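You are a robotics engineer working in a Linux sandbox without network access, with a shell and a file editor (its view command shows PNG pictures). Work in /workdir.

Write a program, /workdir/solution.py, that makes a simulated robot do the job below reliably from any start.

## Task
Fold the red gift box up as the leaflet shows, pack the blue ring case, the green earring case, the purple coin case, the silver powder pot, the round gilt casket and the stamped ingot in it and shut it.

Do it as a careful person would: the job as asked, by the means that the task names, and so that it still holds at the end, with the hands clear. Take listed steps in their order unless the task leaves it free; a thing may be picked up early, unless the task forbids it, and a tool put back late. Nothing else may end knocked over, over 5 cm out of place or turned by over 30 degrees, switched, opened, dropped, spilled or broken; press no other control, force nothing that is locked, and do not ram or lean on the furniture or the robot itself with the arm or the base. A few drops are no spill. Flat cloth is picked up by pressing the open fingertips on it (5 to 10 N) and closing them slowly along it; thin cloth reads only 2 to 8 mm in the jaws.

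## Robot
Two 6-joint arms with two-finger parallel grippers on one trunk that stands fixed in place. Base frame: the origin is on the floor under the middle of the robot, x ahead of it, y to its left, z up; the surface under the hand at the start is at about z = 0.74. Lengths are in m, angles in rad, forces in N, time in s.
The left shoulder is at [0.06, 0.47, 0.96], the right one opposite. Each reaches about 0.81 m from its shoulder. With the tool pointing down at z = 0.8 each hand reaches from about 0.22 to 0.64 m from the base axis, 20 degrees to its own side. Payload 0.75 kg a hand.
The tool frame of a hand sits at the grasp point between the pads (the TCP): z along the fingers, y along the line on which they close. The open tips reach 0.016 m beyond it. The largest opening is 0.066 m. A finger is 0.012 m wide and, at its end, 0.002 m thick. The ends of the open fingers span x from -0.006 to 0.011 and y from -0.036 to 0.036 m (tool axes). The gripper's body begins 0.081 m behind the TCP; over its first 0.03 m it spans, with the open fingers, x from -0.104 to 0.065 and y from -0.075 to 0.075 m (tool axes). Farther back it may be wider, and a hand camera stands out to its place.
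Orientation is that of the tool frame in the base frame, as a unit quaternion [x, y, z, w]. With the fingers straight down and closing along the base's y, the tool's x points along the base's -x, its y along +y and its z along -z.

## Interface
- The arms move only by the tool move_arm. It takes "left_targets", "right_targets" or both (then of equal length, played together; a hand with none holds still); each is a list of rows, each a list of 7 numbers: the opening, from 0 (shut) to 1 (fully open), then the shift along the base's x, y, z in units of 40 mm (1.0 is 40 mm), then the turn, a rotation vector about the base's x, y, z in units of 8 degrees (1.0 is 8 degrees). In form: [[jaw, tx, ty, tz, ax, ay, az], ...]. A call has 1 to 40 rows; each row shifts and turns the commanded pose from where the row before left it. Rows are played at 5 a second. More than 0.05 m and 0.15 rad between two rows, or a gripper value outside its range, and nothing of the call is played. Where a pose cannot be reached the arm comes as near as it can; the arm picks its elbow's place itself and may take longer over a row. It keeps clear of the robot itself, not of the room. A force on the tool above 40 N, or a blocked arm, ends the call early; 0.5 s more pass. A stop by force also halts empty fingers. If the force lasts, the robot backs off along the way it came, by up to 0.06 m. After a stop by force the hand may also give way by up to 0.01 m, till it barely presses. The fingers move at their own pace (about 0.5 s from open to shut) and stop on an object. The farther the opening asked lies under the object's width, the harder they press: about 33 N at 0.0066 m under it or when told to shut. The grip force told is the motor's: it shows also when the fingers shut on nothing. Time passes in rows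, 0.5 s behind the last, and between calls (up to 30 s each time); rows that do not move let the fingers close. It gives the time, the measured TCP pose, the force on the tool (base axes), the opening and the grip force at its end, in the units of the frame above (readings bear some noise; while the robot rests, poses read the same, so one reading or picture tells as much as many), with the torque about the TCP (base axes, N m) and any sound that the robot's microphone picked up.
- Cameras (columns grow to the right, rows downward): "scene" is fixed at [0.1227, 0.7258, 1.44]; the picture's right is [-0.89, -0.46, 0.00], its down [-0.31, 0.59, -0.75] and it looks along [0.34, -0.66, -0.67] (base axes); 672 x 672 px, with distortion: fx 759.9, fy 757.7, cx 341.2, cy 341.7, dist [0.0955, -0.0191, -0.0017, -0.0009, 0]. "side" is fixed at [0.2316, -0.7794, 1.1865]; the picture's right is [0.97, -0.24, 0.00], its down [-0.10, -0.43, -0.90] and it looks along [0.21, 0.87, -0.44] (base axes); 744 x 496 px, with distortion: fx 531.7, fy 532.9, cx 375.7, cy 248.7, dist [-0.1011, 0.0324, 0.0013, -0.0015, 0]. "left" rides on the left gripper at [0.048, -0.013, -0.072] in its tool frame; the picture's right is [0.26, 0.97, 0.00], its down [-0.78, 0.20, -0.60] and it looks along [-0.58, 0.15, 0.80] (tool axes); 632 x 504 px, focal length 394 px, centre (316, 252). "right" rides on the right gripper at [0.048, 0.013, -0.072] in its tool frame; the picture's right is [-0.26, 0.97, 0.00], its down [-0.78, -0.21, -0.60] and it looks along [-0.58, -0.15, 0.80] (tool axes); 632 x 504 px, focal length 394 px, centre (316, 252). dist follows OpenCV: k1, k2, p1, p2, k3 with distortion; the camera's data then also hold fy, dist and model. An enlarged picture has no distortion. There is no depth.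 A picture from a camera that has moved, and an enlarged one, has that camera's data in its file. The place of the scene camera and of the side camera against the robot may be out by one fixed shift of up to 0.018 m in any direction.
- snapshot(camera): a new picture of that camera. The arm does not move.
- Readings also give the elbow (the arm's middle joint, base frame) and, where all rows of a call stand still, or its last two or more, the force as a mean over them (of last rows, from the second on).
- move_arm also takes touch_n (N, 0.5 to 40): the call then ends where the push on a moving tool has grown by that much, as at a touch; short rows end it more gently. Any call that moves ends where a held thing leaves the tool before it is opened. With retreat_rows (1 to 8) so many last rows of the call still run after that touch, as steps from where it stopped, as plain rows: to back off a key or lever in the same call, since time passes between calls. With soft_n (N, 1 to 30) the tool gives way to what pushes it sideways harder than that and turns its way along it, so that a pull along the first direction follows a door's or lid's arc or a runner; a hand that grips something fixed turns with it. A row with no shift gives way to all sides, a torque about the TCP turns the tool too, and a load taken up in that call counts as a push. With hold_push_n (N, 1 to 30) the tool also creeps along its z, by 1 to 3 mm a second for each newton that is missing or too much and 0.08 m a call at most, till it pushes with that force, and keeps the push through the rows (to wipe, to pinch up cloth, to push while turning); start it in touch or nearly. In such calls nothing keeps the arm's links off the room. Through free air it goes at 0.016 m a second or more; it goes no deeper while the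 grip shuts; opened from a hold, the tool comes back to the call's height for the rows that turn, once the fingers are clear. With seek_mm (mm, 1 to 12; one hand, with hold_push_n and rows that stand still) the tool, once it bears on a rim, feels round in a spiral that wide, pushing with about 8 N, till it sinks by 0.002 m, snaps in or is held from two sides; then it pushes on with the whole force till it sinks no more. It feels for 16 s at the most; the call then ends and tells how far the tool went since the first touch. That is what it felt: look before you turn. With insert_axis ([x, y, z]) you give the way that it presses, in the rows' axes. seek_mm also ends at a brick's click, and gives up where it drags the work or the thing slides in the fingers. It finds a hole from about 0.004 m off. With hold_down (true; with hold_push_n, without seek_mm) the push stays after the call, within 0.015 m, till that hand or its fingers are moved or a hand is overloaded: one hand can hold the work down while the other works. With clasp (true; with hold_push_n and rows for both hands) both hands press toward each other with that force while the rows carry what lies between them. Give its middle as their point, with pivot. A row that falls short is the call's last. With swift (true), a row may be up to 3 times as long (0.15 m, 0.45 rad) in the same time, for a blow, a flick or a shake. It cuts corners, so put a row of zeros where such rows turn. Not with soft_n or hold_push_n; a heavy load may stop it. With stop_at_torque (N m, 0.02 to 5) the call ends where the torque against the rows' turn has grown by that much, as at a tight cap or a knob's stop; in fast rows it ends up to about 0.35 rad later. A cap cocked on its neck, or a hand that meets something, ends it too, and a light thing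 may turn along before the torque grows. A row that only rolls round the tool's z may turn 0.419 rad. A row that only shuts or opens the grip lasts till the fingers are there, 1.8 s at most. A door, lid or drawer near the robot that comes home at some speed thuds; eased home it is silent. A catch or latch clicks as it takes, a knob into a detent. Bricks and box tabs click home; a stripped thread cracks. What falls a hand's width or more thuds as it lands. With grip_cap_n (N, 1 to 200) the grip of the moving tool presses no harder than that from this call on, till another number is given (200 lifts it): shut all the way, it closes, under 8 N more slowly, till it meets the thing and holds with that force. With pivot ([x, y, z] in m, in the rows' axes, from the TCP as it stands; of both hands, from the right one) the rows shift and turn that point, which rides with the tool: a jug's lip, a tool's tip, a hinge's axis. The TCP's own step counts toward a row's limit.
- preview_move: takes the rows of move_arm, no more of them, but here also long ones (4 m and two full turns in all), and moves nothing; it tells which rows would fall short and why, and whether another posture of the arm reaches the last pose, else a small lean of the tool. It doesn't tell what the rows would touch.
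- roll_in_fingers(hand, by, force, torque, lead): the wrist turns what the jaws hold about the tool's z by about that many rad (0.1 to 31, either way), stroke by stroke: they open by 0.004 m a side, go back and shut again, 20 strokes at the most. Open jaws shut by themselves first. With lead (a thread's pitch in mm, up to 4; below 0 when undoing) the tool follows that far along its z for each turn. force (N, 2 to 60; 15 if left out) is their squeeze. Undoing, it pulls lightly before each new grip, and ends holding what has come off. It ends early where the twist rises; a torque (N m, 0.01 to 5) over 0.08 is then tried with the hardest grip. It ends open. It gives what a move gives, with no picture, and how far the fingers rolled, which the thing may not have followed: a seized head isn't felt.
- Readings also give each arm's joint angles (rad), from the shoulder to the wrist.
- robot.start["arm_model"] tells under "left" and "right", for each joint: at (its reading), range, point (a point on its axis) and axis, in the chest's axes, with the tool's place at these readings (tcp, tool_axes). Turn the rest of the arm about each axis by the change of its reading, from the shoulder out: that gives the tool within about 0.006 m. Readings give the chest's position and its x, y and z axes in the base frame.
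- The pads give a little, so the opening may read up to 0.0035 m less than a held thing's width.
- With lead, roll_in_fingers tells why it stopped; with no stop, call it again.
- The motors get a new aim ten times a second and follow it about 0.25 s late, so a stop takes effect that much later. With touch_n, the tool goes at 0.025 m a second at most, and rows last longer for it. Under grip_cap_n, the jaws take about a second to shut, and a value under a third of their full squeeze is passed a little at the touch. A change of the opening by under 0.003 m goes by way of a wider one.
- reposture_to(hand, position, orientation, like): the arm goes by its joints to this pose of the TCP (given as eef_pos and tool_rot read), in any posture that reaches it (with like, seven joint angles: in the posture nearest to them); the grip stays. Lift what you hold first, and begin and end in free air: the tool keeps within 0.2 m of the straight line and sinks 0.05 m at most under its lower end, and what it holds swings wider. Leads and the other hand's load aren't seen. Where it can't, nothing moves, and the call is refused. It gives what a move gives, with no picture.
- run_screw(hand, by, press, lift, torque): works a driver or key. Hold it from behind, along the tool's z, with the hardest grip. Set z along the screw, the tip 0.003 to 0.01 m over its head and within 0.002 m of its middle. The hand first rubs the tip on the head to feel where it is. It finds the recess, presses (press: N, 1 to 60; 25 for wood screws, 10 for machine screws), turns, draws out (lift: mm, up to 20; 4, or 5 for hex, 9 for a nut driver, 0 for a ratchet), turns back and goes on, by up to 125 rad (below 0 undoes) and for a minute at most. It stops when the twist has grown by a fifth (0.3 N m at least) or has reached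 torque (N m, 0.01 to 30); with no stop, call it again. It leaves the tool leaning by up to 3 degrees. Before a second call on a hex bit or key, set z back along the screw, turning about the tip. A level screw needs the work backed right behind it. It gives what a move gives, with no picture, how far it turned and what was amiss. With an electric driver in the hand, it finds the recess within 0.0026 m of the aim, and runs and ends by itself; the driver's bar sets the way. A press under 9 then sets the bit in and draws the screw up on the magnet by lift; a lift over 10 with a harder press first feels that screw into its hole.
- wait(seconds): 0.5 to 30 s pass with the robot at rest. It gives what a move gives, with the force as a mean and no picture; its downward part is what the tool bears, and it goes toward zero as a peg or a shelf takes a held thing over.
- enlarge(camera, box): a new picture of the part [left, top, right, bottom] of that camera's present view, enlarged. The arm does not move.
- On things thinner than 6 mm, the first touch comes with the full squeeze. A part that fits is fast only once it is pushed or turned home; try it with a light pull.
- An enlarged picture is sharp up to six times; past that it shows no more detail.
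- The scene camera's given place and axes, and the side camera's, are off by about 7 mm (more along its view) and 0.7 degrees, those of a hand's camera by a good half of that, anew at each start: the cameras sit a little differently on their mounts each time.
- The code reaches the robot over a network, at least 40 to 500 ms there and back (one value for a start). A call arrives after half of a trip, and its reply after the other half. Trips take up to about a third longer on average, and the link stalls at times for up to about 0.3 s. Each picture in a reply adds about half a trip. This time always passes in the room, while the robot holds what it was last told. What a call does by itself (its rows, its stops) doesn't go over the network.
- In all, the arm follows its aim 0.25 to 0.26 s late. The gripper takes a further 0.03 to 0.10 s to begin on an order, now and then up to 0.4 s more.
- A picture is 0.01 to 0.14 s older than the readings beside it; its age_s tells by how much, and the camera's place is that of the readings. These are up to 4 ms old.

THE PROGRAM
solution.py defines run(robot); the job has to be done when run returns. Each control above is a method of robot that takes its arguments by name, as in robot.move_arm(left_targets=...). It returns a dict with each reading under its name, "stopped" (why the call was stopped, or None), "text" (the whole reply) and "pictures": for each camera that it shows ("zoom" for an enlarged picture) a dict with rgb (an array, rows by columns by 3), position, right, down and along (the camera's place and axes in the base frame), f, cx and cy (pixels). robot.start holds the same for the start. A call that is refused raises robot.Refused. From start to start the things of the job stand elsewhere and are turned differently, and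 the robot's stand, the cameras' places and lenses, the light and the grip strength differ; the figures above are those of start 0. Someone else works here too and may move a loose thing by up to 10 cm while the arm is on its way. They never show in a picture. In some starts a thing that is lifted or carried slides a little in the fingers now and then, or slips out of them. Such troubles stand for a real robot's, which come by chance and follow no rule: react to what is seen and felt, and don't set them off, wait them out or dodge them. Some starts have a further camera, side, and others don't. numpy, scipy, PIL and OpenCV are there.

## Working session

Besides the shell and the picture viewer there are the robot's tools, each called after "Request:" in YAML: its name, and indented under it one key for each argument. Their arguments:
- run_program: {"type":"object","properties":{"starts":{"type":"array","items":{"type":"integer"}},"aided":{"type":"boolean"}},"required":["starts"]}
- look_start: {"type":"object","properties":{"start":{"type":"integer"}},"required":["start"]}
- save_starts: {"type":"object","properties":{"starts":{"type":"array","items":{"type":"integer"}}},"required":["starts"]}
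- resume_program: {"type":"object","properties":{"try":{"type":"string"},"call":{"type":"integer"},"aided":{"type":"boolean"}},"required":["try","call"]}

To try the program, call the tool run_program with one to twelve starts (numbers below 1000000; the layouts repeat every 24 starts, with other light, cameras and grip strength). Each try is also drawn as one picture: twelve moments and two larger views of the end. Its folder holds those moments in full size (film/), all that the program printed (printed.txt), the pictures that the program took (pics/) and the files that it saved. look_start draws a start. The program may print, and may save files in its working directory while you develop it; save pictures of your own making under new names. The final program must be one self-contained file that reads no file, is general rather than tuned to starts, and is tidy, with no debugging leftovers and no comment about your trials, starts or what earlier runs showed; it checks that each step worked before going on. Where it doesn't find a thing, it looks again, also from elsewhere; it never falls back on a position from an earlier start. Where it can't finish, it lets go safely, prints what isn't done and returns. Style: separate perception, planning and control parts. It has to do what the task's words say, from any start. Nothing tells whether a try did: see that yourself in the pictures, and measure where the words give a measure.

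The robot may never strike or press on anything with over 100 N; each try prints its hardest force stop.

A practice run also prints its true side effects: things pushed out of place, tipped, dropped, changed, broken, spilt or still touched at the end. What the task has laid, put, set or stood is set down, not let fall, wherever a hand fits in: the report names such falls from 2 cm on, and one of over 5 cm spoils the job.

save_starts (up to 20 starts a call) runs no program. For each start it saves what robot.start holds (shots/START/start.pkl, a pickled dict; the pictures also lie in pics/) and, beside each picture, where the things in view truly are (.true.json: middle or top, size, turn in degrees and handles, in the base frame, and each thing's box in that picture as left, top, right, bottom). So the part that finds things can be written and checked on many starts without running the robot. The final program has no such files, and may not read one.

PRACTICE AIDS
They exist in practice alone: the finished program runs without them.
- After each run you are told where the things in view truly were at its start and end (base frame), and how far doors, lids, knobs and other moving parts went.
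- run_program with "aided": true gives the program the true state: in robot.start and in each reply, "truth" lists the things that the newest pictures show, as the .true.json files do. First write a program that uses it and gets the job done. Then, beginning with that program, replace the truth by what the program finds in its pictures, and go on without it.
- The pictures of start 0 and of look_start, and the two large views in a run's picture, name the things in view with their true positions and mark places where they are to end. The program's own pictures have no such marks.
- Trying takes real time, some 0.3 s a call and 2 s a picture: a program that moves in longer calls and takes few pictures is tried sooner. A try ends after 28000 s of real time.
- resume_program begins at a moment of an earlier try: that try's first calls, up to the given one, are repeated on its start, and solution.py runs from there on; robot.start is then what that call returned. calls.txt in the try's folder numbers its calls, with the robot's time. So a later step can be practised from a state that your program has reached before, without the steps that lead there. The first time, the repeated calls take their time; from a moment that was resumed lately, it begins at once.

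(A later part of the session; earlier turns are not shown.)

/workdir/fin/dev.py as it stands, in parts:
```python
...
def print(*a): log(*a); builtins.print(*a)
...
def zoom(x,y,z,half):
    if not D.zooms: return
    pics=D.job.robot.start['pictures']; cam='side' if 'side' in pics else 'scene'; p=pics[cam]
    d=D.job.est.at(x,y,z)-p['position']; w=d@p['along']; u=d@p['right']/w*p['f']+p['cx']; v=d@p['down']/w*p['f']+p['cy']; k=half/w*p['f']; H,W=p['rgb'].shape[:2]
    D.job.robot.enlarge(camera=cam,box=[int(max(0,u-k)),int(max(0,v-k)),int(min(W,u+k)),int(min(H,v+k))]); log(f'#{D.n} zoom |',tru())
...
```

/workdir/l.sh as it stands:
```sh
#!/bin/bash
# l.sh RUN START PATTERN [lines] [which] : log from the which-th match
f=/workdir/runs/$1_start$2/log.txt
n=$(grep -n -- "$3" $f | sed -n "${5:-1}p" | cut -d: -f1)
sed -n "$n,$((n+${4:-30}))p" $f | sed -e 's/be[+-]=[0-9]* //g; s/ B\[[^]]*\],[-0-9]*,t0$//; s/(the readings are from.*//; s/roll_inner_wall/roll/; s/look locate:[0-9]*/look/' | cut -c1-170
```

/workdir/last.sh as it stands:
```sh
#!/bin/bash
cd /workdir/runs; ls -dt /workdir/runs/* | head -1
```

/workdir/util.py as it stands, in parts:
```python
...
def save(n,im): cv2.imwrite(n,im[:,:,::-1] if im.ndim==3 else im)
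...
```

```bash
cd /workdir; sed -n 400,730p fin/4_control.py
```

```text
    angles = np.linspace(rest, min(goal, 146) if inset < width - 12 else goal, 22)[1:]
    tilts = np.interp(angles, [rest, rest + 10, min(rest + 58, 122), 135, 180], [3, 15, 42, 42, 18])
    gaps = np.array([wrap_gap(width, inset, angle, tilt) for angle, tilt in zip(angles, tilts)])
    arms.go({hand: hand.travel(*grip.pose(inset, WIDE, 0, 7), gap=WIDE)}, grip_cap_n=30)
    if land(arms, grip, inset, WIDE, 0):
        poses, told = [grip.pose(inset, gap, tilt) for gap, tilt in zip(gaps, tilts)], gaps - np.linspace(1, 2, len(gaps))
        steps = hand.line(*grip.pose(inset, WIDE, 0), rows=1, push=-UP * 21, at=grip.pivot(inset - 6))
        steps += hand.line(*grip.pose(inset, inset + edge, 2), rows=1, gap=inset + edge + 3)
        steps += hand.path(poses[:13], gap=told[:13], push=-UP * 23, at=grip.pivot(inset - 10))
        steps += hand.path(poses[13:], gap=told[13:], push=-UP * 26, at=grip.pivot(inset - gaps[-1] / 2))
        if arms.move({hand: steps + hand.stay(SETTING)}):
            back = [(tips + UP * 0.003, axes) for tips, axes in poses[:5:-2]]
            arms.move({hand: hand.path(back[:1], push=NO_PUSH) + hand.path(back[1:], gap=gaps[:5:-2][1:])})
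    leave(arms, grip, inset)
    return angles[-1]


def rest_of(est, name):
    return est.angles[name] + (est.angles['top'] if name == 'inner' else 0)


def crease(arms, name, station, enough, goal=0):
    """Works a flap until it rests at enough degrees or more; to stand upright, it is laid over as far as goal."""
    est, hand, trim, steep = arms.est, None, 0.0, 41
    for _ in range(12):
        rest = rest_of(est, name)
        if rest >= enough:
            break
        leeway = 1.0 if hand is None else 1.3 if rest < steep else 2.5
        if hand is None or not stands_at(est, station, leeway):
            bring(arms, station)
            grip = choose_grip(est, name, crease_poses, least=4)
            hand = arms.hands[grip.hand]
            arms.go({hand: hand.travel(*grip.lookout(), gap=WIDE)})
            locate(arms, hand)
        grip = choose_grip(est, name, crease_poses, [hand.name], grip.lean)
        reached = prise(arms, grip, rest, trim) if rest < steep else wrap(arms, grip, rest, goal)
        guess = max(rest, rest_after(reached))
        est.disturb(0.007, 2.5)
        if name == 'inner':
            est.expect('top', guess / 6, 2)
        est.expect(name, guess, 30)
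        for ear in carried_by([name])[1:] if guess > 75 else ():
            est.expect(ear, -6, 5)
        arms.go({hand: hand.travel(*grip.lookout(), gap=WIDE)})
        locate(arms, hand, any_angle(name), (*grip.line.at, 0))
        trim = max(trim - 0.4, -1.2)
        if 33 <= rest < 55 and rest_of(est, name) < rest + 4:
            steep = 33 if rest < steep else 55
        if reached == goal and rest_of(est, name) > enough - 6:
            goal, enough = goal + 2, enough - 1
    arms.park()
    if rest_of(est, name) < enough - 3:
        raise Failed(f'the {name} does not stay up')


def fold_ear(arms, hand, name):
    """Pinches an ear and turns it so far in that it springs back to a right angle."""
    est, bend = arms.est, 157
    for _ in range(4):
        rest = est.angles[name]
        if 84 <= rest <= 99:
            return
        end = 80 if rest > 99 else bend
        pose = choose_ear_turn(est, hand.name, name, rest, end)
        arms.go({hand: hand.travel(*pulled_in(est, hand.name, *pose(rest, 75)), gap=WIDE)}, grip_cap_n=12)
        locate(arms, hand)
        rest = est.angles[name]
        arms.go({hand: hand.travel(*pose(rest, 35))})
        if arms.move({hand: hand.line(*pose(rest), gap=40) + hand.stay(4, gap=0)}) and hand.opening < 6:
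            turning = np.linspace(rest, end, int(abs(end - rest) / 8) + 2)[1:]
            if arms.move({hand: hand.path([pose(angle) for angle in turning]) + hand.stay(SETTING)}):
                arms.move({hand: hand.path([pose(angle) for angle in np.linspace(end, 88, 9)[1:]])})
            bend = min(bend + 4, 165)
        arms.move({hand: hand.stay(2, gap=26) + hand.shift(UP * 0.035)})
        arms.go({hand: hand.travel(*pulled_in(est, hand.name, *pose(88, 85)), gap=WIDE) + hand.stay(1)})
        est.disturb(0.004, 1.5)
        est.expect(name, 88, 30)
        est.expect(PANELS[name].parent, est.angles[PANELS[name].parent], 4)
        locate(arms, hand, [{name: angle} for angle in range(-21, 127, 7)])
    if not 80 <= est.angles[name] <= 104:
        raise Failed(f'the {name} does not stay in')


# ---- The front wall

def sweep(hand, grip, keys, stride):
    path = between(keys, stride)
    return hand.path([grip.key(*key) for key in path], gap=[key[2] for key in path])


def trace(arms, grip, keys, stride, most, jaws=None, **how):
    path = between(keys, stride)
    gaps = [key[2] for key in path] if jaws is None else jaws
    return arms.follow(arms.hands[grip.hand], [grip.key(*key) for key in path], gaps, most, **how)


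def face_front(arms, options=None):
    """Looks at the front wall from close by with the right hand."""
    grip = choose_grip(arms.est, 'front', lambda g: [g.key(-170, 110, WIDE, -30)], ['right'])
    arms.go({arms.right: arms.right.travel(*grip.key(-170, 110, WIDE, -30), gap=WIDE)})
    locate(arms, arms.right, options, (0, -70, 20))


def front_grip(est, keys):
    return choose_grip(est, 'front', lambda grip: [grip.key(*key) for key in keys], ['right'])


def bend_top(arms):
    """Lifts the inner wall, clamps it with the strip above the front wall, and creases it over at the front wall's edge."""
    est, hand = arms.est, arms.right
    grip = front_grip(est, PLOUGH + ASTRIDE + BEND + UNBEND)
    arms.go({hand: hand.travel(*grip.key(*PLOUGH[0]), gap=PLOUGH[0][2])}, grip_cap_n=40)
    if (arms.move({hand: sweep(hand, grip, PLOUGH[:3], 7)}) and trace(arms, grip, PLOUGH[2:], 7, 20, chunk=3)
            and trace(arms, grip, ASTRIDE, 6, 20, 22) and trace(arms, grip, [ASTRIDE[-1], BEND[0]], 4, 20, 11, exact=True)
            and arms.move({hand: hand.stay(4, gap=0)}) and hand.opening < 6 and trace(arms, grip, BEND, 6, 25)):
        arms.move({hand: hand.stay(SETTING)})
        hand.relax()
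        arms.move({hand: sweep(hand, grip, BEND[-1:] + UNBEND[:2], 7) + hand.stay(2, gap=30)
                   + hand.line(*grip.key(*UNBEND[2]), gap=WIDE)})
    else:
        hand.relax()
        arms.move({hand: hand.stay(3, gap=30) + hand.shift(-hand.aimed()[1][:, 2] * 0.07)})
    est.disturb(0.004, 1.5)
    for hinge, angle, spread in (('front', 5, 15), ('top', 55, 25), ('inner', 17, 12)):
        est.expect(hinge, angle, spread)
    face_front(arms, [{'front': front, 'top': top, 'inner': 17} for front in (0, 10, 20) for top in (3, 25, 45, 55, 65)])


def squeeze_front(arms, grip):
    """Squeezes the inner wall against the front wall, rocking its tabs over the floor and down into their slots."""
    hand, low = arms.right, ROLL[-1][1] - 1

    def upright(tilt, sink=0.0):
        gap = max(9.0, hand.opening)
        return -70.5 + gap, low - sink, gap, tilt

    hand.relax()
    arms.move({hand: hand.line(*grip.key(-59, low, 11.5, 0), rows=4, gap=0) + hand.stay(3)}, grip_cap_n=40)
    tilt = 0
    for rock in (7, -7) * 3:
        if hand.opening < 9.6:
            break
        trace(arms, grip, [upright(tilt), upright(rock)], 4, 12, 0)
        tilt = rock
    trace(arms, grip, [upright(tilt), upright(9, 3)], 4, 15, 0)
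    hand.relax()
    arms.move({hand: hand.stay(2, gap=0, push=-UP * 14) + hand.stay(5)}, grip_cap_n=11)


def roll_inner_wall(arms):
    """Stands the front wall up and rolls the inner wall over the ears, down to its slots."""
    est, hand = arms.est, arms.right
    entry, free = (FROM_FLAT, 4) if est.angles['front'] < 25 else (FROM_RAISED, 2)
    grip = front_grip(est, entry + ROLL)
    arms.go({hand: hand.travel(*grip.key(*entry[0]), gap=WIDE) + sweep(hand, grip, entry[:2], 14)}, grip_cap_n=40)
    if free > 2:
        arms.move({hand: sweep(hand, grip, entry[1:free], 7)})
    if trace(arms, grip, entry[free - 1:], 6, 18) and trace(arms, grip, ROLL, 5, 18):
        squeeze_front(arms, grip)
    hand.relax()
    arms.move({hand: hand.stay(1, push=NO_PUSH) + hand.shift(est.way(0, 0.006, 0.002), rows=3, gap=max(34, hand.opening))
               + hand.shift(UP * 0.095, gap=WIDE)}, grip_cap_n=30)


def look_at_front(arms):
    est, bends = arms.est, ((3, 20), (25, 30), (45, 45), (60, 20), (60, 45), (58, 65))
    est.disturb(0.004, 1.5)
    for hinge in ('front', 'top', 'inner'):
        est.expect(hinge, 60, 40)
    for hinge in ('side-', 'side+', 'front ear-', 'front ear+'):
        est.expect(hinge, est.angles[hinge], 5)
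    options = [{'front': front, 'top': top, 'inner': inner} for front in (0, 18, 36, 50, 65) for top, inner in bends]
    locate(arms, arms.right, options + [{'front': 90, 'top': 84, 'inner': 95}], (0, -70, 20), here=False)


def front_is_fast(est):
    return est.angles['front'] > 82 and est.angles['top'] + est.angles['inner'] > 150


def fold_front(arms, station):
    est = arms.est
    for _ in range(5):
        if est.angles['front'] < 22:
            crease(arms, 'inner', station, 14)
        bring(arms, station, 2)
        locate(arms, arms.left, here=False)
        hold_down(arms, arms.left, (10, 52), 44, 20, lean=est.way(0, -2))
        face_front(arms)
        if rest_of(est, 'inner') < 55 and est.angles['front'] < 35:
            bend_top(arms)
        if rest_of(est, 'inner') >= 55 or est.angles['front'] >= 35:
            roll_inner_wall(arms)
        let_go(arms, arms.left)
        est.expect('front', 90, 40)
        arms.park()
        look_at_front(arms)
        if front_is_fast(est):
            return
    raise Failed('the tabs of the inner wall do not take')


def seat_tabs(arms):
    """Presses on the top of the front wall, to push the tabs right down into their slots."""
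    hand = arms.right
    hold_down(arms, hand, (0, -63), 28, 12, 48.5)
    for force in (20, 27):
        arms.move({hand: hand.stay(2, push=-UP * force) + hand.stay(3)})
    let_go(arms, hand)
    look_at_front(arms)
    arms.park()
    if not front_is_fast(arms.est):
        raise Failed('the inner wall has come loose')


# ---- The lid

def lift_lid(arms):
    """Lifts the lid by its flap so far that it stays off the table and a finger fits under it."""
    est, hand, top = arms.est, arms.left, 55
    flap = est.angles['flap']
    grip = choose_grip(est, 'flap', lambda g: [lid_lift_pose(g, flap, angle, top, back)
                                               for angle, back in ((0, 0), (0, 70), (top, 0), (20, 60))], ['left'])
    arms.go({hand: hand.travel(*grip.lookout(), gap=WIDE)}, grip_cap_n=10)
    locate(arms, hand)
    grip = grip.anew()

    def arc(start, end, rows):
        return hand.path([lid_lift_pose(grip, flap, angle, top) for angle in np.linspace(start, end, rows + 1)[1:]])

    arms.go({hand: hand.travel(*lid_lift_pose(grip, flap, 0, top, 35), gap=30)})
    if arms.move({hand: hand.line(*lid_lift_pose(grip, flap, 0, top)) + hand.stay(4, gap=0)}):
        arms.move({hand: arc(0, top, 11) + arc(top, 19, 5)})
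    arms.move({hand: hand.stay(2, gap=40) + hand.shift(-hand.aimed()[1][:, 2] * 0.06, gap=WIDE)}, grip_cap_n=30)
    est.expect('back', 17, 8)
    est.expect('lid', 5, 5)


def push_lid_over(arms):
    """Pushes the lid up and over. The flap slides down the finger that holds the front wall, into the box."""
    est, left, right = arms.est, arms.left, arms.right
    grip = choose_grip(est, 'flap', lambda g: [g.key(*key) for key in LID_ENTRY + LID_UP + LID_DOWN + LID_HOME], ['left'])
    arms.go({left: left.travel(*grip.key(*LID_ENTRY[0]), gap=WIDE) + sweep(left, grip, LID_ENTRY[:2], 14)})
    tucked = (arms.move({left: sweep(left, grip, LID_ENTRY[1:], 7)}) and trace(arms, grip, LID_UP, 8, 10, chunk=3)
              and trace(arms, grip, LID_DOWN, 5, 12))
    right.relax()
    arms.move({right: right.shift(est.way(0, -0.002, 0.003), rows=2, push=NO_PUSH) + right.shift(est.way(0, -0.028, 0.009))
               + right.shift(est.way(0, -0.03, 0.04))})
    if tucked and trace(arms, grip, LID_HOME, 4, 15, exact=True):
        left.relax()
        arms.move({left: left.stay(2, push=-UP * 15) + left.stay(15)})
    left.relax()
    arms.move({left: left.stay(2, push=NO_PUSH) + left.shift(est.way(0, 0.002, 0.015), speed=0.03)})
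    arms.move({left: left.shift(est.way(0, 0.03, 0.04), speed=0.05) + left.shift(est.way(0, 0.06, 0.07))})


def look_at_lid(arms):
    est = arms.est
    est.disturb(0.005, 2)
    est.expect('back', 75, 40)
    est.expect('lid', 45, 40)
    options = [{'back': back, 'lid': lid} for back in (0, 20, 40, 55, 70, 90) for lid in (0, 20, 40, 55, 70, 80, 90)]
    locate(arms, arms.right, options, (0, 0, 50), here=False)


def lid_is_shut(est):
    return est.angles['back'] > 84 and est.angles['back'] + est.angles['lid'] > 175


# ---- Moving the things

def wrists(arms):
    return {name: hand.goal[5] for name, hand in arms.hands.items()}


def approach(arms, table, name, choose):
    """Brings a hand over a thing and takes a close look. Gives the transfer that choose(mover) plans, or None."""
    hand = None
    for _ in range(5):
        item = table.items[name]
        transfer = choose(Mover(arms.est, table, item, wrists(arms)))
        if transfer is None:
            return None
        if hand is arms.hands[transfer.hand]:
            (tips, axes), (wanted, turned) = hand.aimed(), transfer.pick.pose(HOVER)
            if np.linalg.norm(tips - wanted) < 0.015 and np.linalg.norm(rotvec(axes @ turned.T)) < 0.3:
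                return transfer
        hand = arms.hands[transfer.hand]
        arms.park(arms.left if hand is arms.right else arms.right)
        arms.go({hand: hand.travel(*transfer.pick.pose(HOVER), gap=WIDE)}, grip_cap_n=25)
        table.items[name] = arms.sight(hand).find(name, item.at, (0.06, 0.06), transfer.pick.place[2])
        if table.items[name] is None:
            break
    del table.items[name]
    return None


def shift_thing(arms, table, name, transfer, height):
    """Picks a thing up, carries it at this height and sets it down. Tells whether it has got there in the fingers."""
    hand, pick, put = arms.hands[transfer.hand], transfer.pick, transfer.put

    def holds():
        return pick.span - 7 < hand.opening < pick.span + 4

    del table.items[name]
    arms.go({hand: hand.line(*pick.pose(0.032), gap=pick.gap)})
    arrived = arms.move({hand: hand.line(*pick.pose(), speed=0.07) + hand.stay(5, gap=0)}) and holds()
    if arrived:
        arms.move({hand: hand.line(*pick.pose(height), speed=0.08)})
        arrived = holds() and arms.move({hand: hand.glide(*put.pose(height)) + hand.stay(1)}, learn=True) and holds()
        if arrived:
            arms.move({hand: hand.line(*put.pose(0.02), speed=0.07) + hand.line(*put.pose(), speed=0.04, push=-UP * 3)})
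            arrived = holds() and hand.pose()[0][2] < put.pose(0.012)[0][2]
        if not arrived and hand.opening > 8:
            arms.move({hand: hand.shift(UP * (pick.pose(height)[0][2] - hand.aimed()[0][2]), push=NO_PUSH)
                       + hand.glide(*pick.pose(height))})
            arms.move({hand: hand.line(*pick.pose(), speed=0.04, push=-UP * 3)})
    hand.relax()
    arms.move({hand: hand.stay(3, gap=min(WIDE, max(hand.opening, pick.span) + 8), push=NO_PUSH)
               + hand.shift(-hand.aimed()[1][:, 2] * 0.06)})
    if arrived:
        yaw = np.radians(put.closing + (90 if put.span == ITEMS[name].width else 0))
        table.items[name] = Sighting(name, put.place[:2], yaw, 1.0)
    return arrived
```

```bash
cd /workdir; cat fin/5_job.py; cat fin/dev.py
```

```text
# ======================================================================================================================
# The job
# ======================================================================================================================

class Job:
    WING, FLAP = (87, 162), (90, 166)

    def __init__(self, robot):
        self.robot, self.est, self.table = robot, Estimate(), Table()
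        self.arms = Arms(robot, self.est)
        self.stations, self.packed = {}, []

    def steps(self):
        return [('find the blank and the things', self.survey),
                ('fold the side walls up', self.fold_sides),
                ('fold the ears in', self.fold_ears),
                ('fold the front wall and lock its tabs', self.fold_front),
                ("fold the lid's wings and flap", self.fold_lid),
                *((f'pack the {name}', partial(self.pack, name)) for name in ITEMS),
                ('shut the lid', self.shut)]

    def find_blank(self, views):
        shots = [(view, view.camera) for view in views]
        self.est.x[Estimate.BOX] = find_box(shots, {}, np.array([0.47, 0.0]), 0.3, np.radians(np.arange(-180, 180, 3)))

    def survey(self):
        """Finds the blank, calibrates both arms on it, and maps the table."""
        arms, est = self.arms, self.est
        self.find_blank(map(View, self.robot.start['pictures'].values()))
        for hand in arms.hands.values():
            arms.repose(hand, home_pose(hand.name))
        points, seen = {arms.left: (0, 180), arms.right: (0, -70)}, []
        for place in BOX_VIEWS * 3:
            arms.go({hand: hand.glide(*box_view(est, hand.name, est.at(*point), *place), gap=WIDE) for hand, point in points.items()})
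            views = {hand: arms.picture(hand) for hand in points}
            found = [est.see_box(hand.name, hand.q, view) for hand, view in views.items()]
            if not any(found):
                self.find_blank([*views.values(), View(self.robot.snapshot(camera='scene')['pictures']['scene'])])
                est.disturb(0.02, 4)
            seen += [(hand.name, hand.q, view) for hand, view in views.items()]
            if min(est.box_seen.values()) >= len(BOX_VIEWS):
                break
        else:
            raise Failed('the blank cannot be made out')
        for name, q, view in seen:
            self.table.take(TableView(view, est.camera(name, q)), ())
        self.search(ITEMS, 3)
        self.stations = plan_stations(self.table.edge)

    def search(self, names, least=1):
        """Looks over the table afresh, from one place after another, until these things are found."""
        arms, table = self.arms, self.table
        table.items = {name: item for name, item in table.items.items() if name not in names}
        for count, place in enumerate(TABLE_VIEWS):
            if count >= least and all(name in table.items for name in names):
                break
            arms.go({hand: hand.travel(*table_view(name, *place), gap=WIDE) for name, hand in arms.hands.items()})
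            for hand in arms.hands.values():
                table.take(arms.sight(hand), names)
        arms.park()

    def find_again(self, name, near):
        """Looks for a thing where it was last known to be, and then all over the table."""
        arms = self.arms
        hand = arms.left if near[1] > 0 else arms.right
        arms.park(arms.right if hand is arms.left else arms.left)
        for place in BOX_VIEWS[::2]:
            arms.go({hand: hand.travel(*box_view(self.est, hand.name, np.r_[near, TABLE], *place), gap=WIDE)})
            self.table.take(arms.sight(hand), [name])
            if name in self.table.items:
                return
        self.search([name])
        if name not in self.table.items:
            raise Failed(f'the {name} is not to be found')

    def move_thing(self, name, choose, height):
        """Moves a thing as choose(mover) plans it, over and again if it is lost. Tells whether there was a plan."""
        near = self.est.box[:2]
        for _ in range(6):
            if name not in self.table.items:
                self.find_again(name, near)
            near = self.table.items[name].at
            transfer = approach(self.arms, self.table, name, choose)
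            if transfer is None and name in self.table.items:
                return False
            if transfer and shift_thing(self.arms, self.table, name, transfer, height):
                return True
        raise Failed(f'the {name} cannot be got hold of')

    def set_aside(self, name, margin):
        return self.move_thing(name, lambda mover: mover.aside(margin), 0.058 if card_height(self.est) > 0.01 else 0.03)

    def clear(self, *stations):
        """Moves the things that lie where card or fingers will come on the way through these stations."""
        margin = work_margin(self.table, [self.est.box] + [self.stations[name].pose for name in stations])
        for name, item in list(self.table.items.items()):
            if margin[self.table.cells(item.at[None])] < radius(ITEMS[name]) + 0.015:
                self.set_aside(name, margin)
        self.arms.park()

    def fold_sides(self):
        self.clear(*self.stations)
        locate(self.arms, self.arms.left, here=False)
        for name in ('side-', 'side+'):
            crease(self.arms, name, self.stations[name], 86, 154)

    def fold_ears(self):
        arms = self.arms
        for end, station, hand, holder, spot, tilt in (('back', 'back ears', arms.left, arms.right, (25, -150), 28),
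                                                       ('front', 'front', arms.right, arms.left, (25, 200), 24)):
            bring(arms, self.stations[station])
            hold_down(arms, holder, spot, tilt, 14)
            for side in '-+':
                fold_ear(arms, hand, f'{end} ear{side}')
            let_go(arms, holder)
            arms.park()

    def fold_front(self):
        self.search(ITEMS, 2)
        self.clear('front', 'wing-', 'lid')
        fold_front(self.arms, self.stations['front'])
        seat_tabs(self.arms)

    def fold_lid(self):
        crease(self.arms, 'wing-', self.stations['wing-'], *self.WING)
        crease(self.arms, 'wing+', self.stations['lid'], *self.WING)
        crease(self.arms, 'flap', self.stations['lid'], *self.FLAP)
        bring(self.arms, self.stations['lid'])
        for hand in self.arms.hands.values():
            locate(self.arms, hand, here=False)
            self.arms.park()

    def pack(self, name):
        """Packs one thing, by way of a nearer spot if it lies too far off to be picked up nearly upright."""
        arms, est = self.arms, self.est
        for _ in range(4):
            if self.move_thing(name, Mover.into_box, 0.06):
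                hand = min(arms.hands.values(), key=lambda h: np.linalg.norm(h.pose()[0] - est.at(0, 0)))
                arms.go({hand: hand.shift(UP * 0.03, gap=WIDE) + hand.stay(2)})
                sight = arms.sight(hand)
                if sight.cover(name, self.table.items[name].at, TABLE + THICK / 1000) > 0.6:
                    self.packed.append(name)
                    recognise(est, hand, sight.view)
                    return
                del self.table.items[name]
            elif not self.set_aside(name, work_margin(self.table, [est.box, est.box])):
                break
        raise Failed(f'the {name} cannot be brought into the box')

    def shut(self):
        arms = self.arms
        arms.park()
        locate(arms, arms.right, here=False)
        hold_down(arms, arms.right, (0, -57), 44, 12, 47)
        lift_lid(arms)
        push_lid_over(arms)
        self.est.expect('back', 90, 40)
        arms.park()
        look_at_lid(arms)
        arms.park()
        if not lid_is_shut(self.est):
            raise Failed('the lid does not stay shut')

    def withdraw(self):
        """Lets go of everything and takes the hands away."""
        for hand in self.arms.hands.values():
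            with suppress(Failed, self.robot.Refused):
                hand.relax()
                self.arms.move({hand: hand.shift(UP * 0.002, push=NO_PUSH) + hand.stay(3, gap=min(WIDE, hand.opening + 12))
                                + hand.shift(-hand.aimed()[1][:, 2] * 0.05)})
                self.arms.park(hand)


def run(robot):
    job = Job(robot)
    steps = job.steps()
    for done, (_, step) in enumerate(steps):
        try:
            step()
        except (Failed, robot.Refused) as trouble:
            print(f'Stopped: {trouble}. Not done:', '; '.join(what for what, _ in steps[done:]))
            job.withdraw()
            return
    print('The box is folded, packed and shut.')

# ---------------- development hooks (not part of the final program)
import builtins,sys,pickle,traceback,time
np.set_printoptions(precision=4,suppress=True,linewidth=200)
class D: n=0; T={}; last=[]; t=0; job=None; k=-1; fit=None; zooms=True
def log(*a):
    with open('log.txt','a') as f: builtins.print(*a,file=f)
def print(*a): log(*a); builtins.print(*a)
ALIAS={'left side':'side-','right side':'side+','left front ear':'front ear-','right front ear':'front ear+','left back ear':'back ear-','right back ear':'back ear+','front wall':'front','wall top':'top','inner wall':'inner','back wall':'back','lid':'lid','left lid wing':'wing-','right lid wing':'wing+','lid flap':'flap'}
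def sh(n): return n.replace('front ear','fe').replace('back ear','be').replace('side','s').replace('wing','w')
def vec(v,k=1): return '['+' '.join(f'{a:.{k}f}' for a in v)+']'
def tru():
    return ' '.join(f"{sh(ALIAS[t['name'][13:]])}={t['now']:.0f}" for t in sorted(D.last,key=lambda t:t['name']) if 'now' in t and abs(t['now'])>1.5 and t['name'][13:] in ALIAS)+''.join(f" B{vec(t['centre'],3)},{t['yaw']:.0f},t{t['tilt']}" for t in D.last if t['name']=='red gift box')
class Spy:
    def __init__(s,robot): s._r=robot; s.start=robot.start; s.Refused=robot.Refused; s.note(robot.start)
    def note(s,r):
        if 'truth' in r:
            D.last=r['truth']
            for t in r['truth']: D.T[t['name'].replace('red gift box ','')]=t
        D.t=r.get('t',D.t); D.r=r
    def __getattr__(s,name):
        def call(**kw):
            r=getattr(s._r,name)(**kw); D.n+=1; s.note(r)
            if name in('move_arm','wait','reposture_to'):
                for l in r['text'].split('\n'):
                    if l and not l.startswith(('t:','left_','right_','chest','left joints','right joints','stops so far')): log(f'#{D.n}   TEXT',l[:110])
            return r
        return call
def caller():
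    f=sys._getframe(2)
    while f.f_code.co_name in('go','follow','trace','<genexpr>','<listcomp>','dev_move','dev_follow','recognise','dev_see'): f=f.f_back
    return f'{f.f_code.co_name}:{f.f_lineno}'
def state(h,goal,tag):
    p,R=h.est.tips(h.name,goal); pn,Rn=h.pose(); RB=rot_z(h.est.box[2])
    log(f"#{D.n} {tag} {h.name[0]} at{vec(RB.T@(pn-h.est.at(0,0))*1000,0)} e{vec(RB.T@(pn-p)*1000)} F{vec(RB.T@D.r[h.name+'_contact_force'],0)} o{h.opening:.1f} |",tru())
_move,_follow,_see,_borne,_picture=Arms.move,Arms.follow,Estimate.see_box,borne_out,Arms.picture
def dev_move(s,steps,learn=False,**kw):
    goals={h:h.goal for h in steps}; ok=_move(s,steps,learn,**kw)
    for h,g in goals.items():
        if not ok or not learn or np.linalg.norm(h.est.tips(h.name,g)[0]-h.pose()[0])>0.006: state(h,g,caller()+('' if ok else ' BLOCKED'))
    return ok
def dev_borne(view,camera,angles,watched):
    D.fit=(camera,angles,support(view,camera,angles),mismatch(view,camera,angles),support(view,camera,angles,watched) if watched else None); return _borne(view,camera,angles,watched)
def dev_see(s,hand,q,view,options=None):
    with open('looks.pkl','ab') as f: pickle.dump(dict(n=view.n,h=hand,q=q,options=options,est=dict(s.__dict__),blind=np.packbits(view.blind)),f)
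    t0=time.process_time(); ok=_see(s,hand,q,view,options); cam,ang,sup,mis,own=D.fit; b=s.box
    log(f"#{view.n} look {caller()} {hand[0]} {'ok' if ok else 'FAIL'} {sup[0]}/{sup[1]} m{mis[0]*100:.0f},{mis[1]*100:.0f} {'' if own is None else f'{own[0]}/{own[1]} '}{time.process_time()-t0:.1f}s B[{b[0]:.4f} {b[1]:.4f} {np.degrees(b[2]):.1f}]",' '.join(f'{sh(k)}={a:.0f}' for k,a in ang.items() if abs(a)>1.5),'|',tru())
    im=view.rgb.copy()
    for p in outline(view,cam,panel_poses(ang))[1]: cv2.circle(im,tuple(np.round(p*16).astype(int).tolist()),16,(0,255,255),-1,cv2.LINE_AA,4)
    cv2.imwrite(f'ov_{view.n:03d}_{hand}.jpg',im[:,:,::-1]); return ok
def dev_picture(s,hand):
    v=_picture(s,hand); v.n=D.n
    with open('pics.pkl','ab') as f: pickle.dump(dict(n=D.n,h=hand.name,q=hand.q,cam=s.est.camera(hand.name,hand.q),blind=np.packbits(v.blind),by=caller()),f)
    return v
Arms.move,Estimate.see_box,borne_out,Arms.picture=dev_move,dev_see,dev_borne,dev_picture
def zoom(x,y,z,half):
    if not D.zooms: return
    pics=D.job.robot.start['pictures']; cam='side' if 'side' in pics else 'scene'; p=pics[cam]
    d=D.job.est.at(x,y,z)-p['position']; w=d@p['along']; u=d@p['right']/w*p['f']+p['cx']; v=d@p['down']/w*p['f']+p['cy']; k=half/w*p['f']; H,W=p['rgb'].shape[:2]
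    D.job.robot.enlarge(camera=cam,box=[int(max(0,u-k)),int(max(0,v-k)),int(min(W,u+k)),int(min(H,v+k))]); log(f'#{D.n} zoom |',tru())
def traced(owner,name,show=lambda *a,**k:'',after=None):
    f=owner[name] if isinstance(owner,dict) else getattr(owner,name)
    def g(*a,**k):
        log(f'== {name}',show(*a,**k),f't={D.t:.0f}'); r=f(*a,**k)
        if after: after(r,*a)
        return r
    owner.__setitem__(name,g) if isinstance(owner,dict) else setattr(owner,name,g)
def items(*_):
    for n,s in D.job.table.items.items():
        t=D.T.get(n); log('   item',n,vec(s.at,3),f'{np.degrees(s.yaw):.0f} q{s.quality:.2f}','' if t is None else f"err{vec((s.at-t['centre'][:2])*1000,0)} yaw{t['yaw']:.0f}")
G=globals()
traced(G,'crease',lambda a,n,*r:(n,r[1:])); traced(G,'fold_ear',lambda a,h,n:n); traced(G,'slide',lambda a,to:to); traced(G,'carry',lambda a,to:to)
traced(G,'prise',lambda a,g,r,t:f'{g.hand} lean{g.lean} rest{r:.0f}'); traced(G,'wrap',lambda a,g,r,t:f'{g.hand} lean{g.lean} rest{r:.0f} goal{t}')
traced(G,'bend_top'); traced(G,'roll_inner_wall',after=lambda *a:zoom(0,-69,30,0.1)); traced(G,'squeeze_front',after=lambda *a:zoom(0,-69,30,0.1))
traced(G,'seat_tabs',after=lambda *a:(zoom(0,-69,30,0.1),log('   clicks',D.job.arms.clicks)))
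traced(G,'lift_lid',after=lambda *a:zoom(0,80,50,0.18)); traced(G,'push_lid_over',after=lambda *a:zoom(0,20,50,0.15))
traced(G,'shift_thing',lambda a,t,n,tr,h:f"{n} {tr.hand} {vec(tr.pick.place,3)} c{tr.pick.closing:.0f} l{tr.pick.lean} g{tr.pick.gap} -> {vec(tr.put.place,3)} c{tr.put.closing:.0f} true{vec(D.T[n]['centre'],3) if n in D.T else ''} yaw{D.T[n]['yaw'] if n in D.T else ''}",lambda r,a,t,n,*_:log('   arrived',r,vec(D.T[n]['centre'],3) if n in D.T else ''))
traced(Job,'search',lambda j,n,*a:len(n),items); traced(Job,'find_again',lambda j,n,at:(n,at)); traced(Job,'pack',lambda j,n:n); traced(Job,'clear'); traced(Job,'shut'); traced(Job,'withdraw'); traced(Job,'survey',after=lambda r,j:log('   edge',j.table.edge))
_trace=trace
def trace(arms,grip,keys,*a,**k):
    ok=_trace(arms,grip,keys,*a,**k)
    if keys is LID_UP or keys is LID_DOWN or keys is LID_HOME: zoom(0,-10,60,0.13)
    return ok
KEYS={0: [0.3268, 0.1336, 0.9996], 1: [0.3229, 0.1442, 1.0485], 2: [0.3979, 0.2885, 1.0736], 3: [0.344, 0.074, 0.9979], 4: [0.3329, 0.1167, 1.016], 5: [0.3923, 0.1407, 0.9776], 6: [0.4352, 0.2692, 0.9967], 7: [0.3402, 0.0934, 1.0222], 8: [0.4315, 0.3505, 1.0445], 9: [0.3302, 0.1257, 1.0545], 10: [0.3354, 0.1098, 0.9993], 11: [0.3738, 0.1856, 0.9681], 12: [0.3305, 0.1244, 1.0437], 13: [0.2841, 0.0487, 1.0396], 14: [0.2737, 0.0919, 1.0631], 15: [0.2673, 0.1114, 1.0687], 16: [0.267, 0.1112, 1.0713], 17: [0.3266, 0.1328, 1.0021], 18: [0.3771, 0.178, 0.9736], 19: [0.3414, 0.0886, 1.0153], 20: [0.3289, 0.128, 0.994], 21: [0.3246, 0.1394, 0.9998], 22: [0.3741, 0.1848, 1.0186], 23: [0.365, 0.2027, 0.9985], 24: [0.3676, 0.1979, 1.0268], 25: [0.3695, 0.1943, 1.0158], 26: [0.3646, 0.2039, 1.0377], 27: [0.3439, 0.0742, 1.0095], 28: [0.3335, 0.1148, 1.0322], 29: [0.3812, 0.1691, 0.9858],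 30: [0.3767, 0.1791, 0.9975], 31: [0.3365, 0.1067, 0.9913], 32: [0.3948, 0.3421, 1.0567], 33: [0.3158, 0.1584, 1.0281], 34: [0.2774, 0.0823, 1.0675], 35: [0.3576, 0.2158, 0.9926], 36: [0.3492, 0.6863, 0.9757], 37: [0.3474, 0.0575, 0.9977], 38: [0.3305, 0.1231, 0.9993], 39: [0.338, 0.1014, 1.0116]}
_init=Job.__init__
def dev_init(s,robot): _init(s,robot); D.job=s
Job.__init__=dev_init
_run=run
def variant(k): pass
def afterwards(): pass
def run(robot):
    D.k=min(KEYS,key=lambda s:np.abs(np.array(KEYS[s])-robot.start['left_eef_pos']).sum()); variant(D.k)
    try: _run(Spy(robot)); afterwards()
    except Exception: print(traceback.format_exc()[-1200:])
    log('== end',f't={D.t:.0f}','clicks',D.job.arms.clicks,'|',tru())
```

```bash
cd /workdir; ./l.sh 025 20 "== shut" 80 | sed -e 's/s[+-]=[0-9]* //g; s/fe[+-]=[0-9]* //g'; ls runs/025_start20/pics | tail -20
```

```text
== shut  t=1639
#726 look r ok 193/217 m25,1 0.9s B[0.4065 -0.0019 -0.9] front=90 top=67 inner=81 flap=93 w+=97 w-=92 | front=89 inner=92 to
#728 hold_down:1566 r at[-0 -58 48] e[-0.5 -0.6 -1.7] F[-4 -4 9] o0.1 | front=90 inner=92 top=87
#729 hold_down:1568 r at[-0 -57 48] e[0.1 0.8 -0.2] F[3 3 15] o0.1 | front=90 inner=92 top=87
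== lift_lid  t=1656
#731 look l ok 69/71 m0,0 0.6s B[0.4065 -0.0016 -0.9] front=90 top=67 inner=81 flap=93 w+=97 w-=92 | front=90 inner=91 w-=91 flap=93 fe+=
#733 lift_lid:1926 l at[-17 243 21] e[-2.0 0.2 -0.7] F[2 -2 3] o2.4 | front=89 inner=90 w-=91 flap=92 top=89
#734 lift_lid:1927 l at[-16 228 79] e[-1.1 -0.3 0.3] F[10 -10 -5] o2.4 | front=89 inner=90 w-=91 lid=2 flap=88 top=90
#735 lift_lid:1928 l at[-19 211 134] e[0.1 1.7 -1.3] F[1 -1 -6] o66.1 | front=89 inner=90 flap=88 top=90
#736 zoom | front=89 inner=90 flap=88 top=90
== push_lid_over  t=1672
#738 push_lid_over:1938 l at[-20 205 34] e[-0.3 0.2 0.8] F[-6 3 5] o66.1 | front=89 inner=90 w-=91 flap=88 top=90
#739 push_lid_over:1938 l at[-19 197 52] e[0.7 1.3 -0.0] F[2 -0 -8] o66.1 | front=89 inner=90 w-=91 flap=88 top=90
#740 push_lid_over:1938 l at[-20 186 71] e[-0.3 1.1 -0.4] F[0 1 -8] o66.1 | front=89 inner=90 w-=91 flap=88 top=90
#741 push_lid_over:1938 l at[-21 173 92] e[-0.7 -0.7 0.2] F[1 0 -7] o66.1 | front=89 inner=90 w-=91 lid=4 flap=88 top=90
#742 push_lid_over:1938 l at[-20 161 109] e[0.0 0.5 -0.8] F[1 2 -6] o66.1 | front=89 inner=90 w-=91 lid=6 flap=88 top=90
#743 push_lid_over:1938 l at[-19 144 126] e[0.7 0.9 0.0] F[0 1 -6] o66.1 | front=89 inner=90 w-=91 lid=8 flap=88 top=90
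#744 push_lid_over:1938 l at[-19 127 139] e[1.0 1.3 -2.6] F[2 1 -8] o66.1 | front=90 inner=90 w-=91 lid=9 flap=88 top=90
#745 push_lid_over:1938 l at[-20 101 152] e[0.3 -1.2 2.8] F[-7 6 2] o66.1 | front=89 inner=89 w-=91 lid=9 flap=88 top=90
#746 push_lid_over:1938 l at[-21 78 157] e[-1.0 -0.2 0.5] F[-8 6 2] o63.1 | front=89 inner=89 w-=91 lid=9 flap=88 top=90
#747 push_lid_over:1938 l at[-20 54 159] e[-0.2 -1.3 1.1] F[-7 8 2] o57.3 | front=89 inner=89 w-=91 lid=9 flap=88 top=90
#748 push_lid_over:1938 l at[-19 33 154] e[0.5 0.1 -0.1] F[-9 7 2] o53.2 | front=89 inner=89 w-=91 lid=12 flap=88 top=90
#749 push_lid_over:1938 l at[-18 15 149] e[1.5 3.0 -0.0] F[-8 10 2] o50.4 | front=90 inner=89 w-=91 lid=25 flap=88 top=90
#750 push_lid_over:1938 l at[-18 -5 138] e[1.9 1.0 -0.8] F[-7 10 1] o48.4 | front=89 inner=89 w-=91 lid=39 flap=88 top=90
#751 push_lid_over:1938 l at[-19 -24 131] e[1.4 0.3 1.1] F[-7 9 2] o47.1 | front=89 inner=89 w-=91 lid=50 flap=88 top=90
#752 zoom | front=89 inner=89 w-=91 lid=50 flap=88 top=90
#753 push_lid_over:1939 l at[-20 -29 124] e[0.2 -1.1 1.3] F[-5 10 3] o42.7 | front=89 inner=89 w-=91 lid=54 flap=88 top=90
#754 push_lid_over:1939 l at[-21 -33 117] e[-0.9 -1.0 0.6] F[-6 8 3] o39.2 | front=89 inner=89 w-=91 lid=59 flap=88 top=90
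#755 push_lid_over:1939 l at[-21 -36 110] e[-1.2 -0.7 0.4] F[-9 10 4] o36.1 | front=89 inner=89 w-=91 lid=62 flap=88 top=90
#756 push_lid_over:1939 l at[-21 -37 107] e[-0.9 -1.6 3.0] F[-7 9 6] o29.0 | front=89 inner=88 w-=91 lid=64 flap=91 top=91
#757 push_lid_over:1939 l at[-21 -37 104] e[-0.6 -1.9 7.4] F[-11 15 14] o23.4 | front=89 inner=88 w-=91 lid=64 flap=92 top=91
#758 push_lid_over:1939 l at[-20 -37 102] e[-0.1 -1.8 11.7] F[-15 20 21] o16.9 | front=89 inner=86 w-=91 lid=64 flap=93 top=93 B[0.406 -0.006 0.742],-1,t1
#759 push_lid_over:1939 l at[-19 -34 79] e[0.8 0.9 -4.9] F[-8 7 5] o10.8 | front=89 inner=85 w-=91 lid=76 flap=106 top=94
#760 push_lid_over:1939 l at[-19 -34 76] e[1.2 1.0 -0.3] F[-7 8 4] o6.4 | front=89 inner=85 w-=91 lid=77 flap=106 top=94
#761 push_lid_over:1939 l at[-19 -35 68] e[1.2 0.2 0.0] F[-8 9 4] o0.0 | front=89 inner=85 w-=91 lid=81 flap=106 top=94
#762 zoom | front=89 inner=85 w-=91 lid=81 flap=106 top=94
#763 push_lid_over:1941 r at[-1 -117 98] e[-1.3 1.8 -1.0] F[8 6 -4] o0.1 | front=89 inner=85 w-=91 lid=81 flap=95 top=94
#764 push_lid_over:1943 l at[-20 -36 61] e[0.1 1.3 -0.0] F[-7 8 5] o0.0 | front=89 inner=85 w-=91 lid=85 flap=93 top=94
#765 push_lid_over:1943 l at[-19 -40 54] e[0.8 -0.7 -0.5] F[-8 8 3] o0.0 | front=89 inner=85 w-=91 lid=88 flap=93 top=94
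#766 push_lid_over:1943 l at[-19 -40 50] e[0.6 0.7 1.0] F[-8 9 4] o0.0 | front=89 inner=85 w-=91 lid=90 flap=93 top=94
#767 push_lid_over:1943 l at[-20 -41 48] e[0.0 -0.4 -0.6] F[-7 8 3] o0.0 | front=89 inner=85 w-=91 lid=91 flap=93 top=94
#768 zoom | front=89 inner=85 w-=91 lid=91 flap=93 top=94
#769 push_lid_over:1945 l at[-20 -41 45] e[-0.5 0.7 -3.6] F[-5 6 16] o0.0 | front=89 inner=85 w-=91 lid=92 flap=94 top=94
#770 push_lid_over:1947 l at[-20 -39 57] e[0.8 -0.1 -2.6] F[9 -11 -6] o0.0 | front=89 inner=85 w-=91 lid=88 flap=93 top=94
#771 push_lid_over:1948 l at[-20 53 167] e[0.8 1.3 -2.8] F[9 -8 -4] o0.0 | front=89 inner=86 w-=91 lid=56 flap=93 top=94
#772 zoom | front=89 inner=86 w-=91 lid=56 flap=93 top=94
#775 look r ok 300/345 m18,4 153/165 3.1s B[0.4074 -0.0049 -1.7] front=90 top=67 inner=82 back=52 lid=56 flap=93 w+=97 w-=91 | front=89 inner=86
Stopped: the lid does not stay shut. Not done: shut the lid
== withdraw  t=1747
#777 withdraw:2189 l at[-96 367 259] e[0.2 -0.7 2.9] F[1 1 -6] o65.8 | front=89 inner=86 w-=91 lid=56 flap=93 top=94
#779 withdraw:2189 r at[-76 -360 263] e[0.7 1.6 1.7] F[1 1 -5] o66.0 | back=52 w-=91 lid=56 flap=93 w+=96 top=94
#782 zoom | back=52 front=89 w-=91 lid=56 flap=93 top=94
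== end t=1776 clicks 1 | back=52 front=89 w-=91 lid=56 flap=93 top=94
786_right.json
786_right.png
789_right.json
789_right.png
794_left.json
794_left.png
799_zoom.json
799_zoom.png
815_zoom.json
815_zoom.png
826_zoom.json
826_zoom.png
832_zoom.json
832_zoom.png
836_zoom.json
836_zoom.png
839_right.json
839_right.png
846_zoom.json
846_zoom.png
```

```bash
cd /workdir; cat mz.py; python3 - <<'E'
from PIL import Image
import glob
fs=sorted(glob.glob('runs/025_start20/pics/*zoom.png'))[-6:]
ims=[Image.open(f).convert('RGB').resize((600,600)) for f in fs]
W=Image.new('RGB',(1800,1200))
for i,im in enumerate(ims): W.paste(im,((i%3)*600,(i//3)*600))
W.save('tmp/m.png'); print(fs)
E
```

```text
import sys,glob,os,subprocess
from util import *
d=subprocess.check_output('/workdir/last.sh').decode().strip()
args=sys.argv[1:]
cols=3;size=440;g=0.8;kinds=['zoom'];sel=None
for a in args:
    k,v=a.split('=')
    if k=='d': d=glob.glob(f'/workdir/runs/{v}*')[0]
    if k=='c': cols=int(v)
    if k=='s': size=int(v)
    if k=='g': g=float(v)
    if k=='k': kinds=v.split(',')
    if k=='i': sel=eval(v)
fs=sorted(f for f in glob.glob(d+'/pics/*.png') if f.split('_')[-1][:-4] in kinds and not os.path.basename(f).startswith('000'))
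if kinds==['film']: fs=sorted(glob.glob(d+'/film/*.png'))
print(len(fs),'pics')
if sel is not None: fs=[fs[i] for i in sel if i<len(fs)]
ims=[]
for f in fs:
    i=cv2.imread(f)[:,:,::-1]; k=size/max(i.shape[:2]); i=cv2.resize(i,None,fx=k,fy=k,interpolation=cv2.INTER_AREA)
    i=(255*(i/255.)**g).astype(np.uint8); cv2.putText(i,os.path.basename(f)[:-4],(4,16),0,0.5,(0,0,255),1); ims.append(i)
save('/workdir/tmp/m.png',montage(ims,cols))
['runs/025_start20/pics/799_zoom.png', 'runs/025_start20/pics/815_zoom.png', 'runs/025_start20/pics/826_zoom.png', 'runs/025_start20/pics/832_zoom.png', 'runs/025_start20/pics/836_zoom.png', 'runs/025_start20/pics/846_zoom.png']
```

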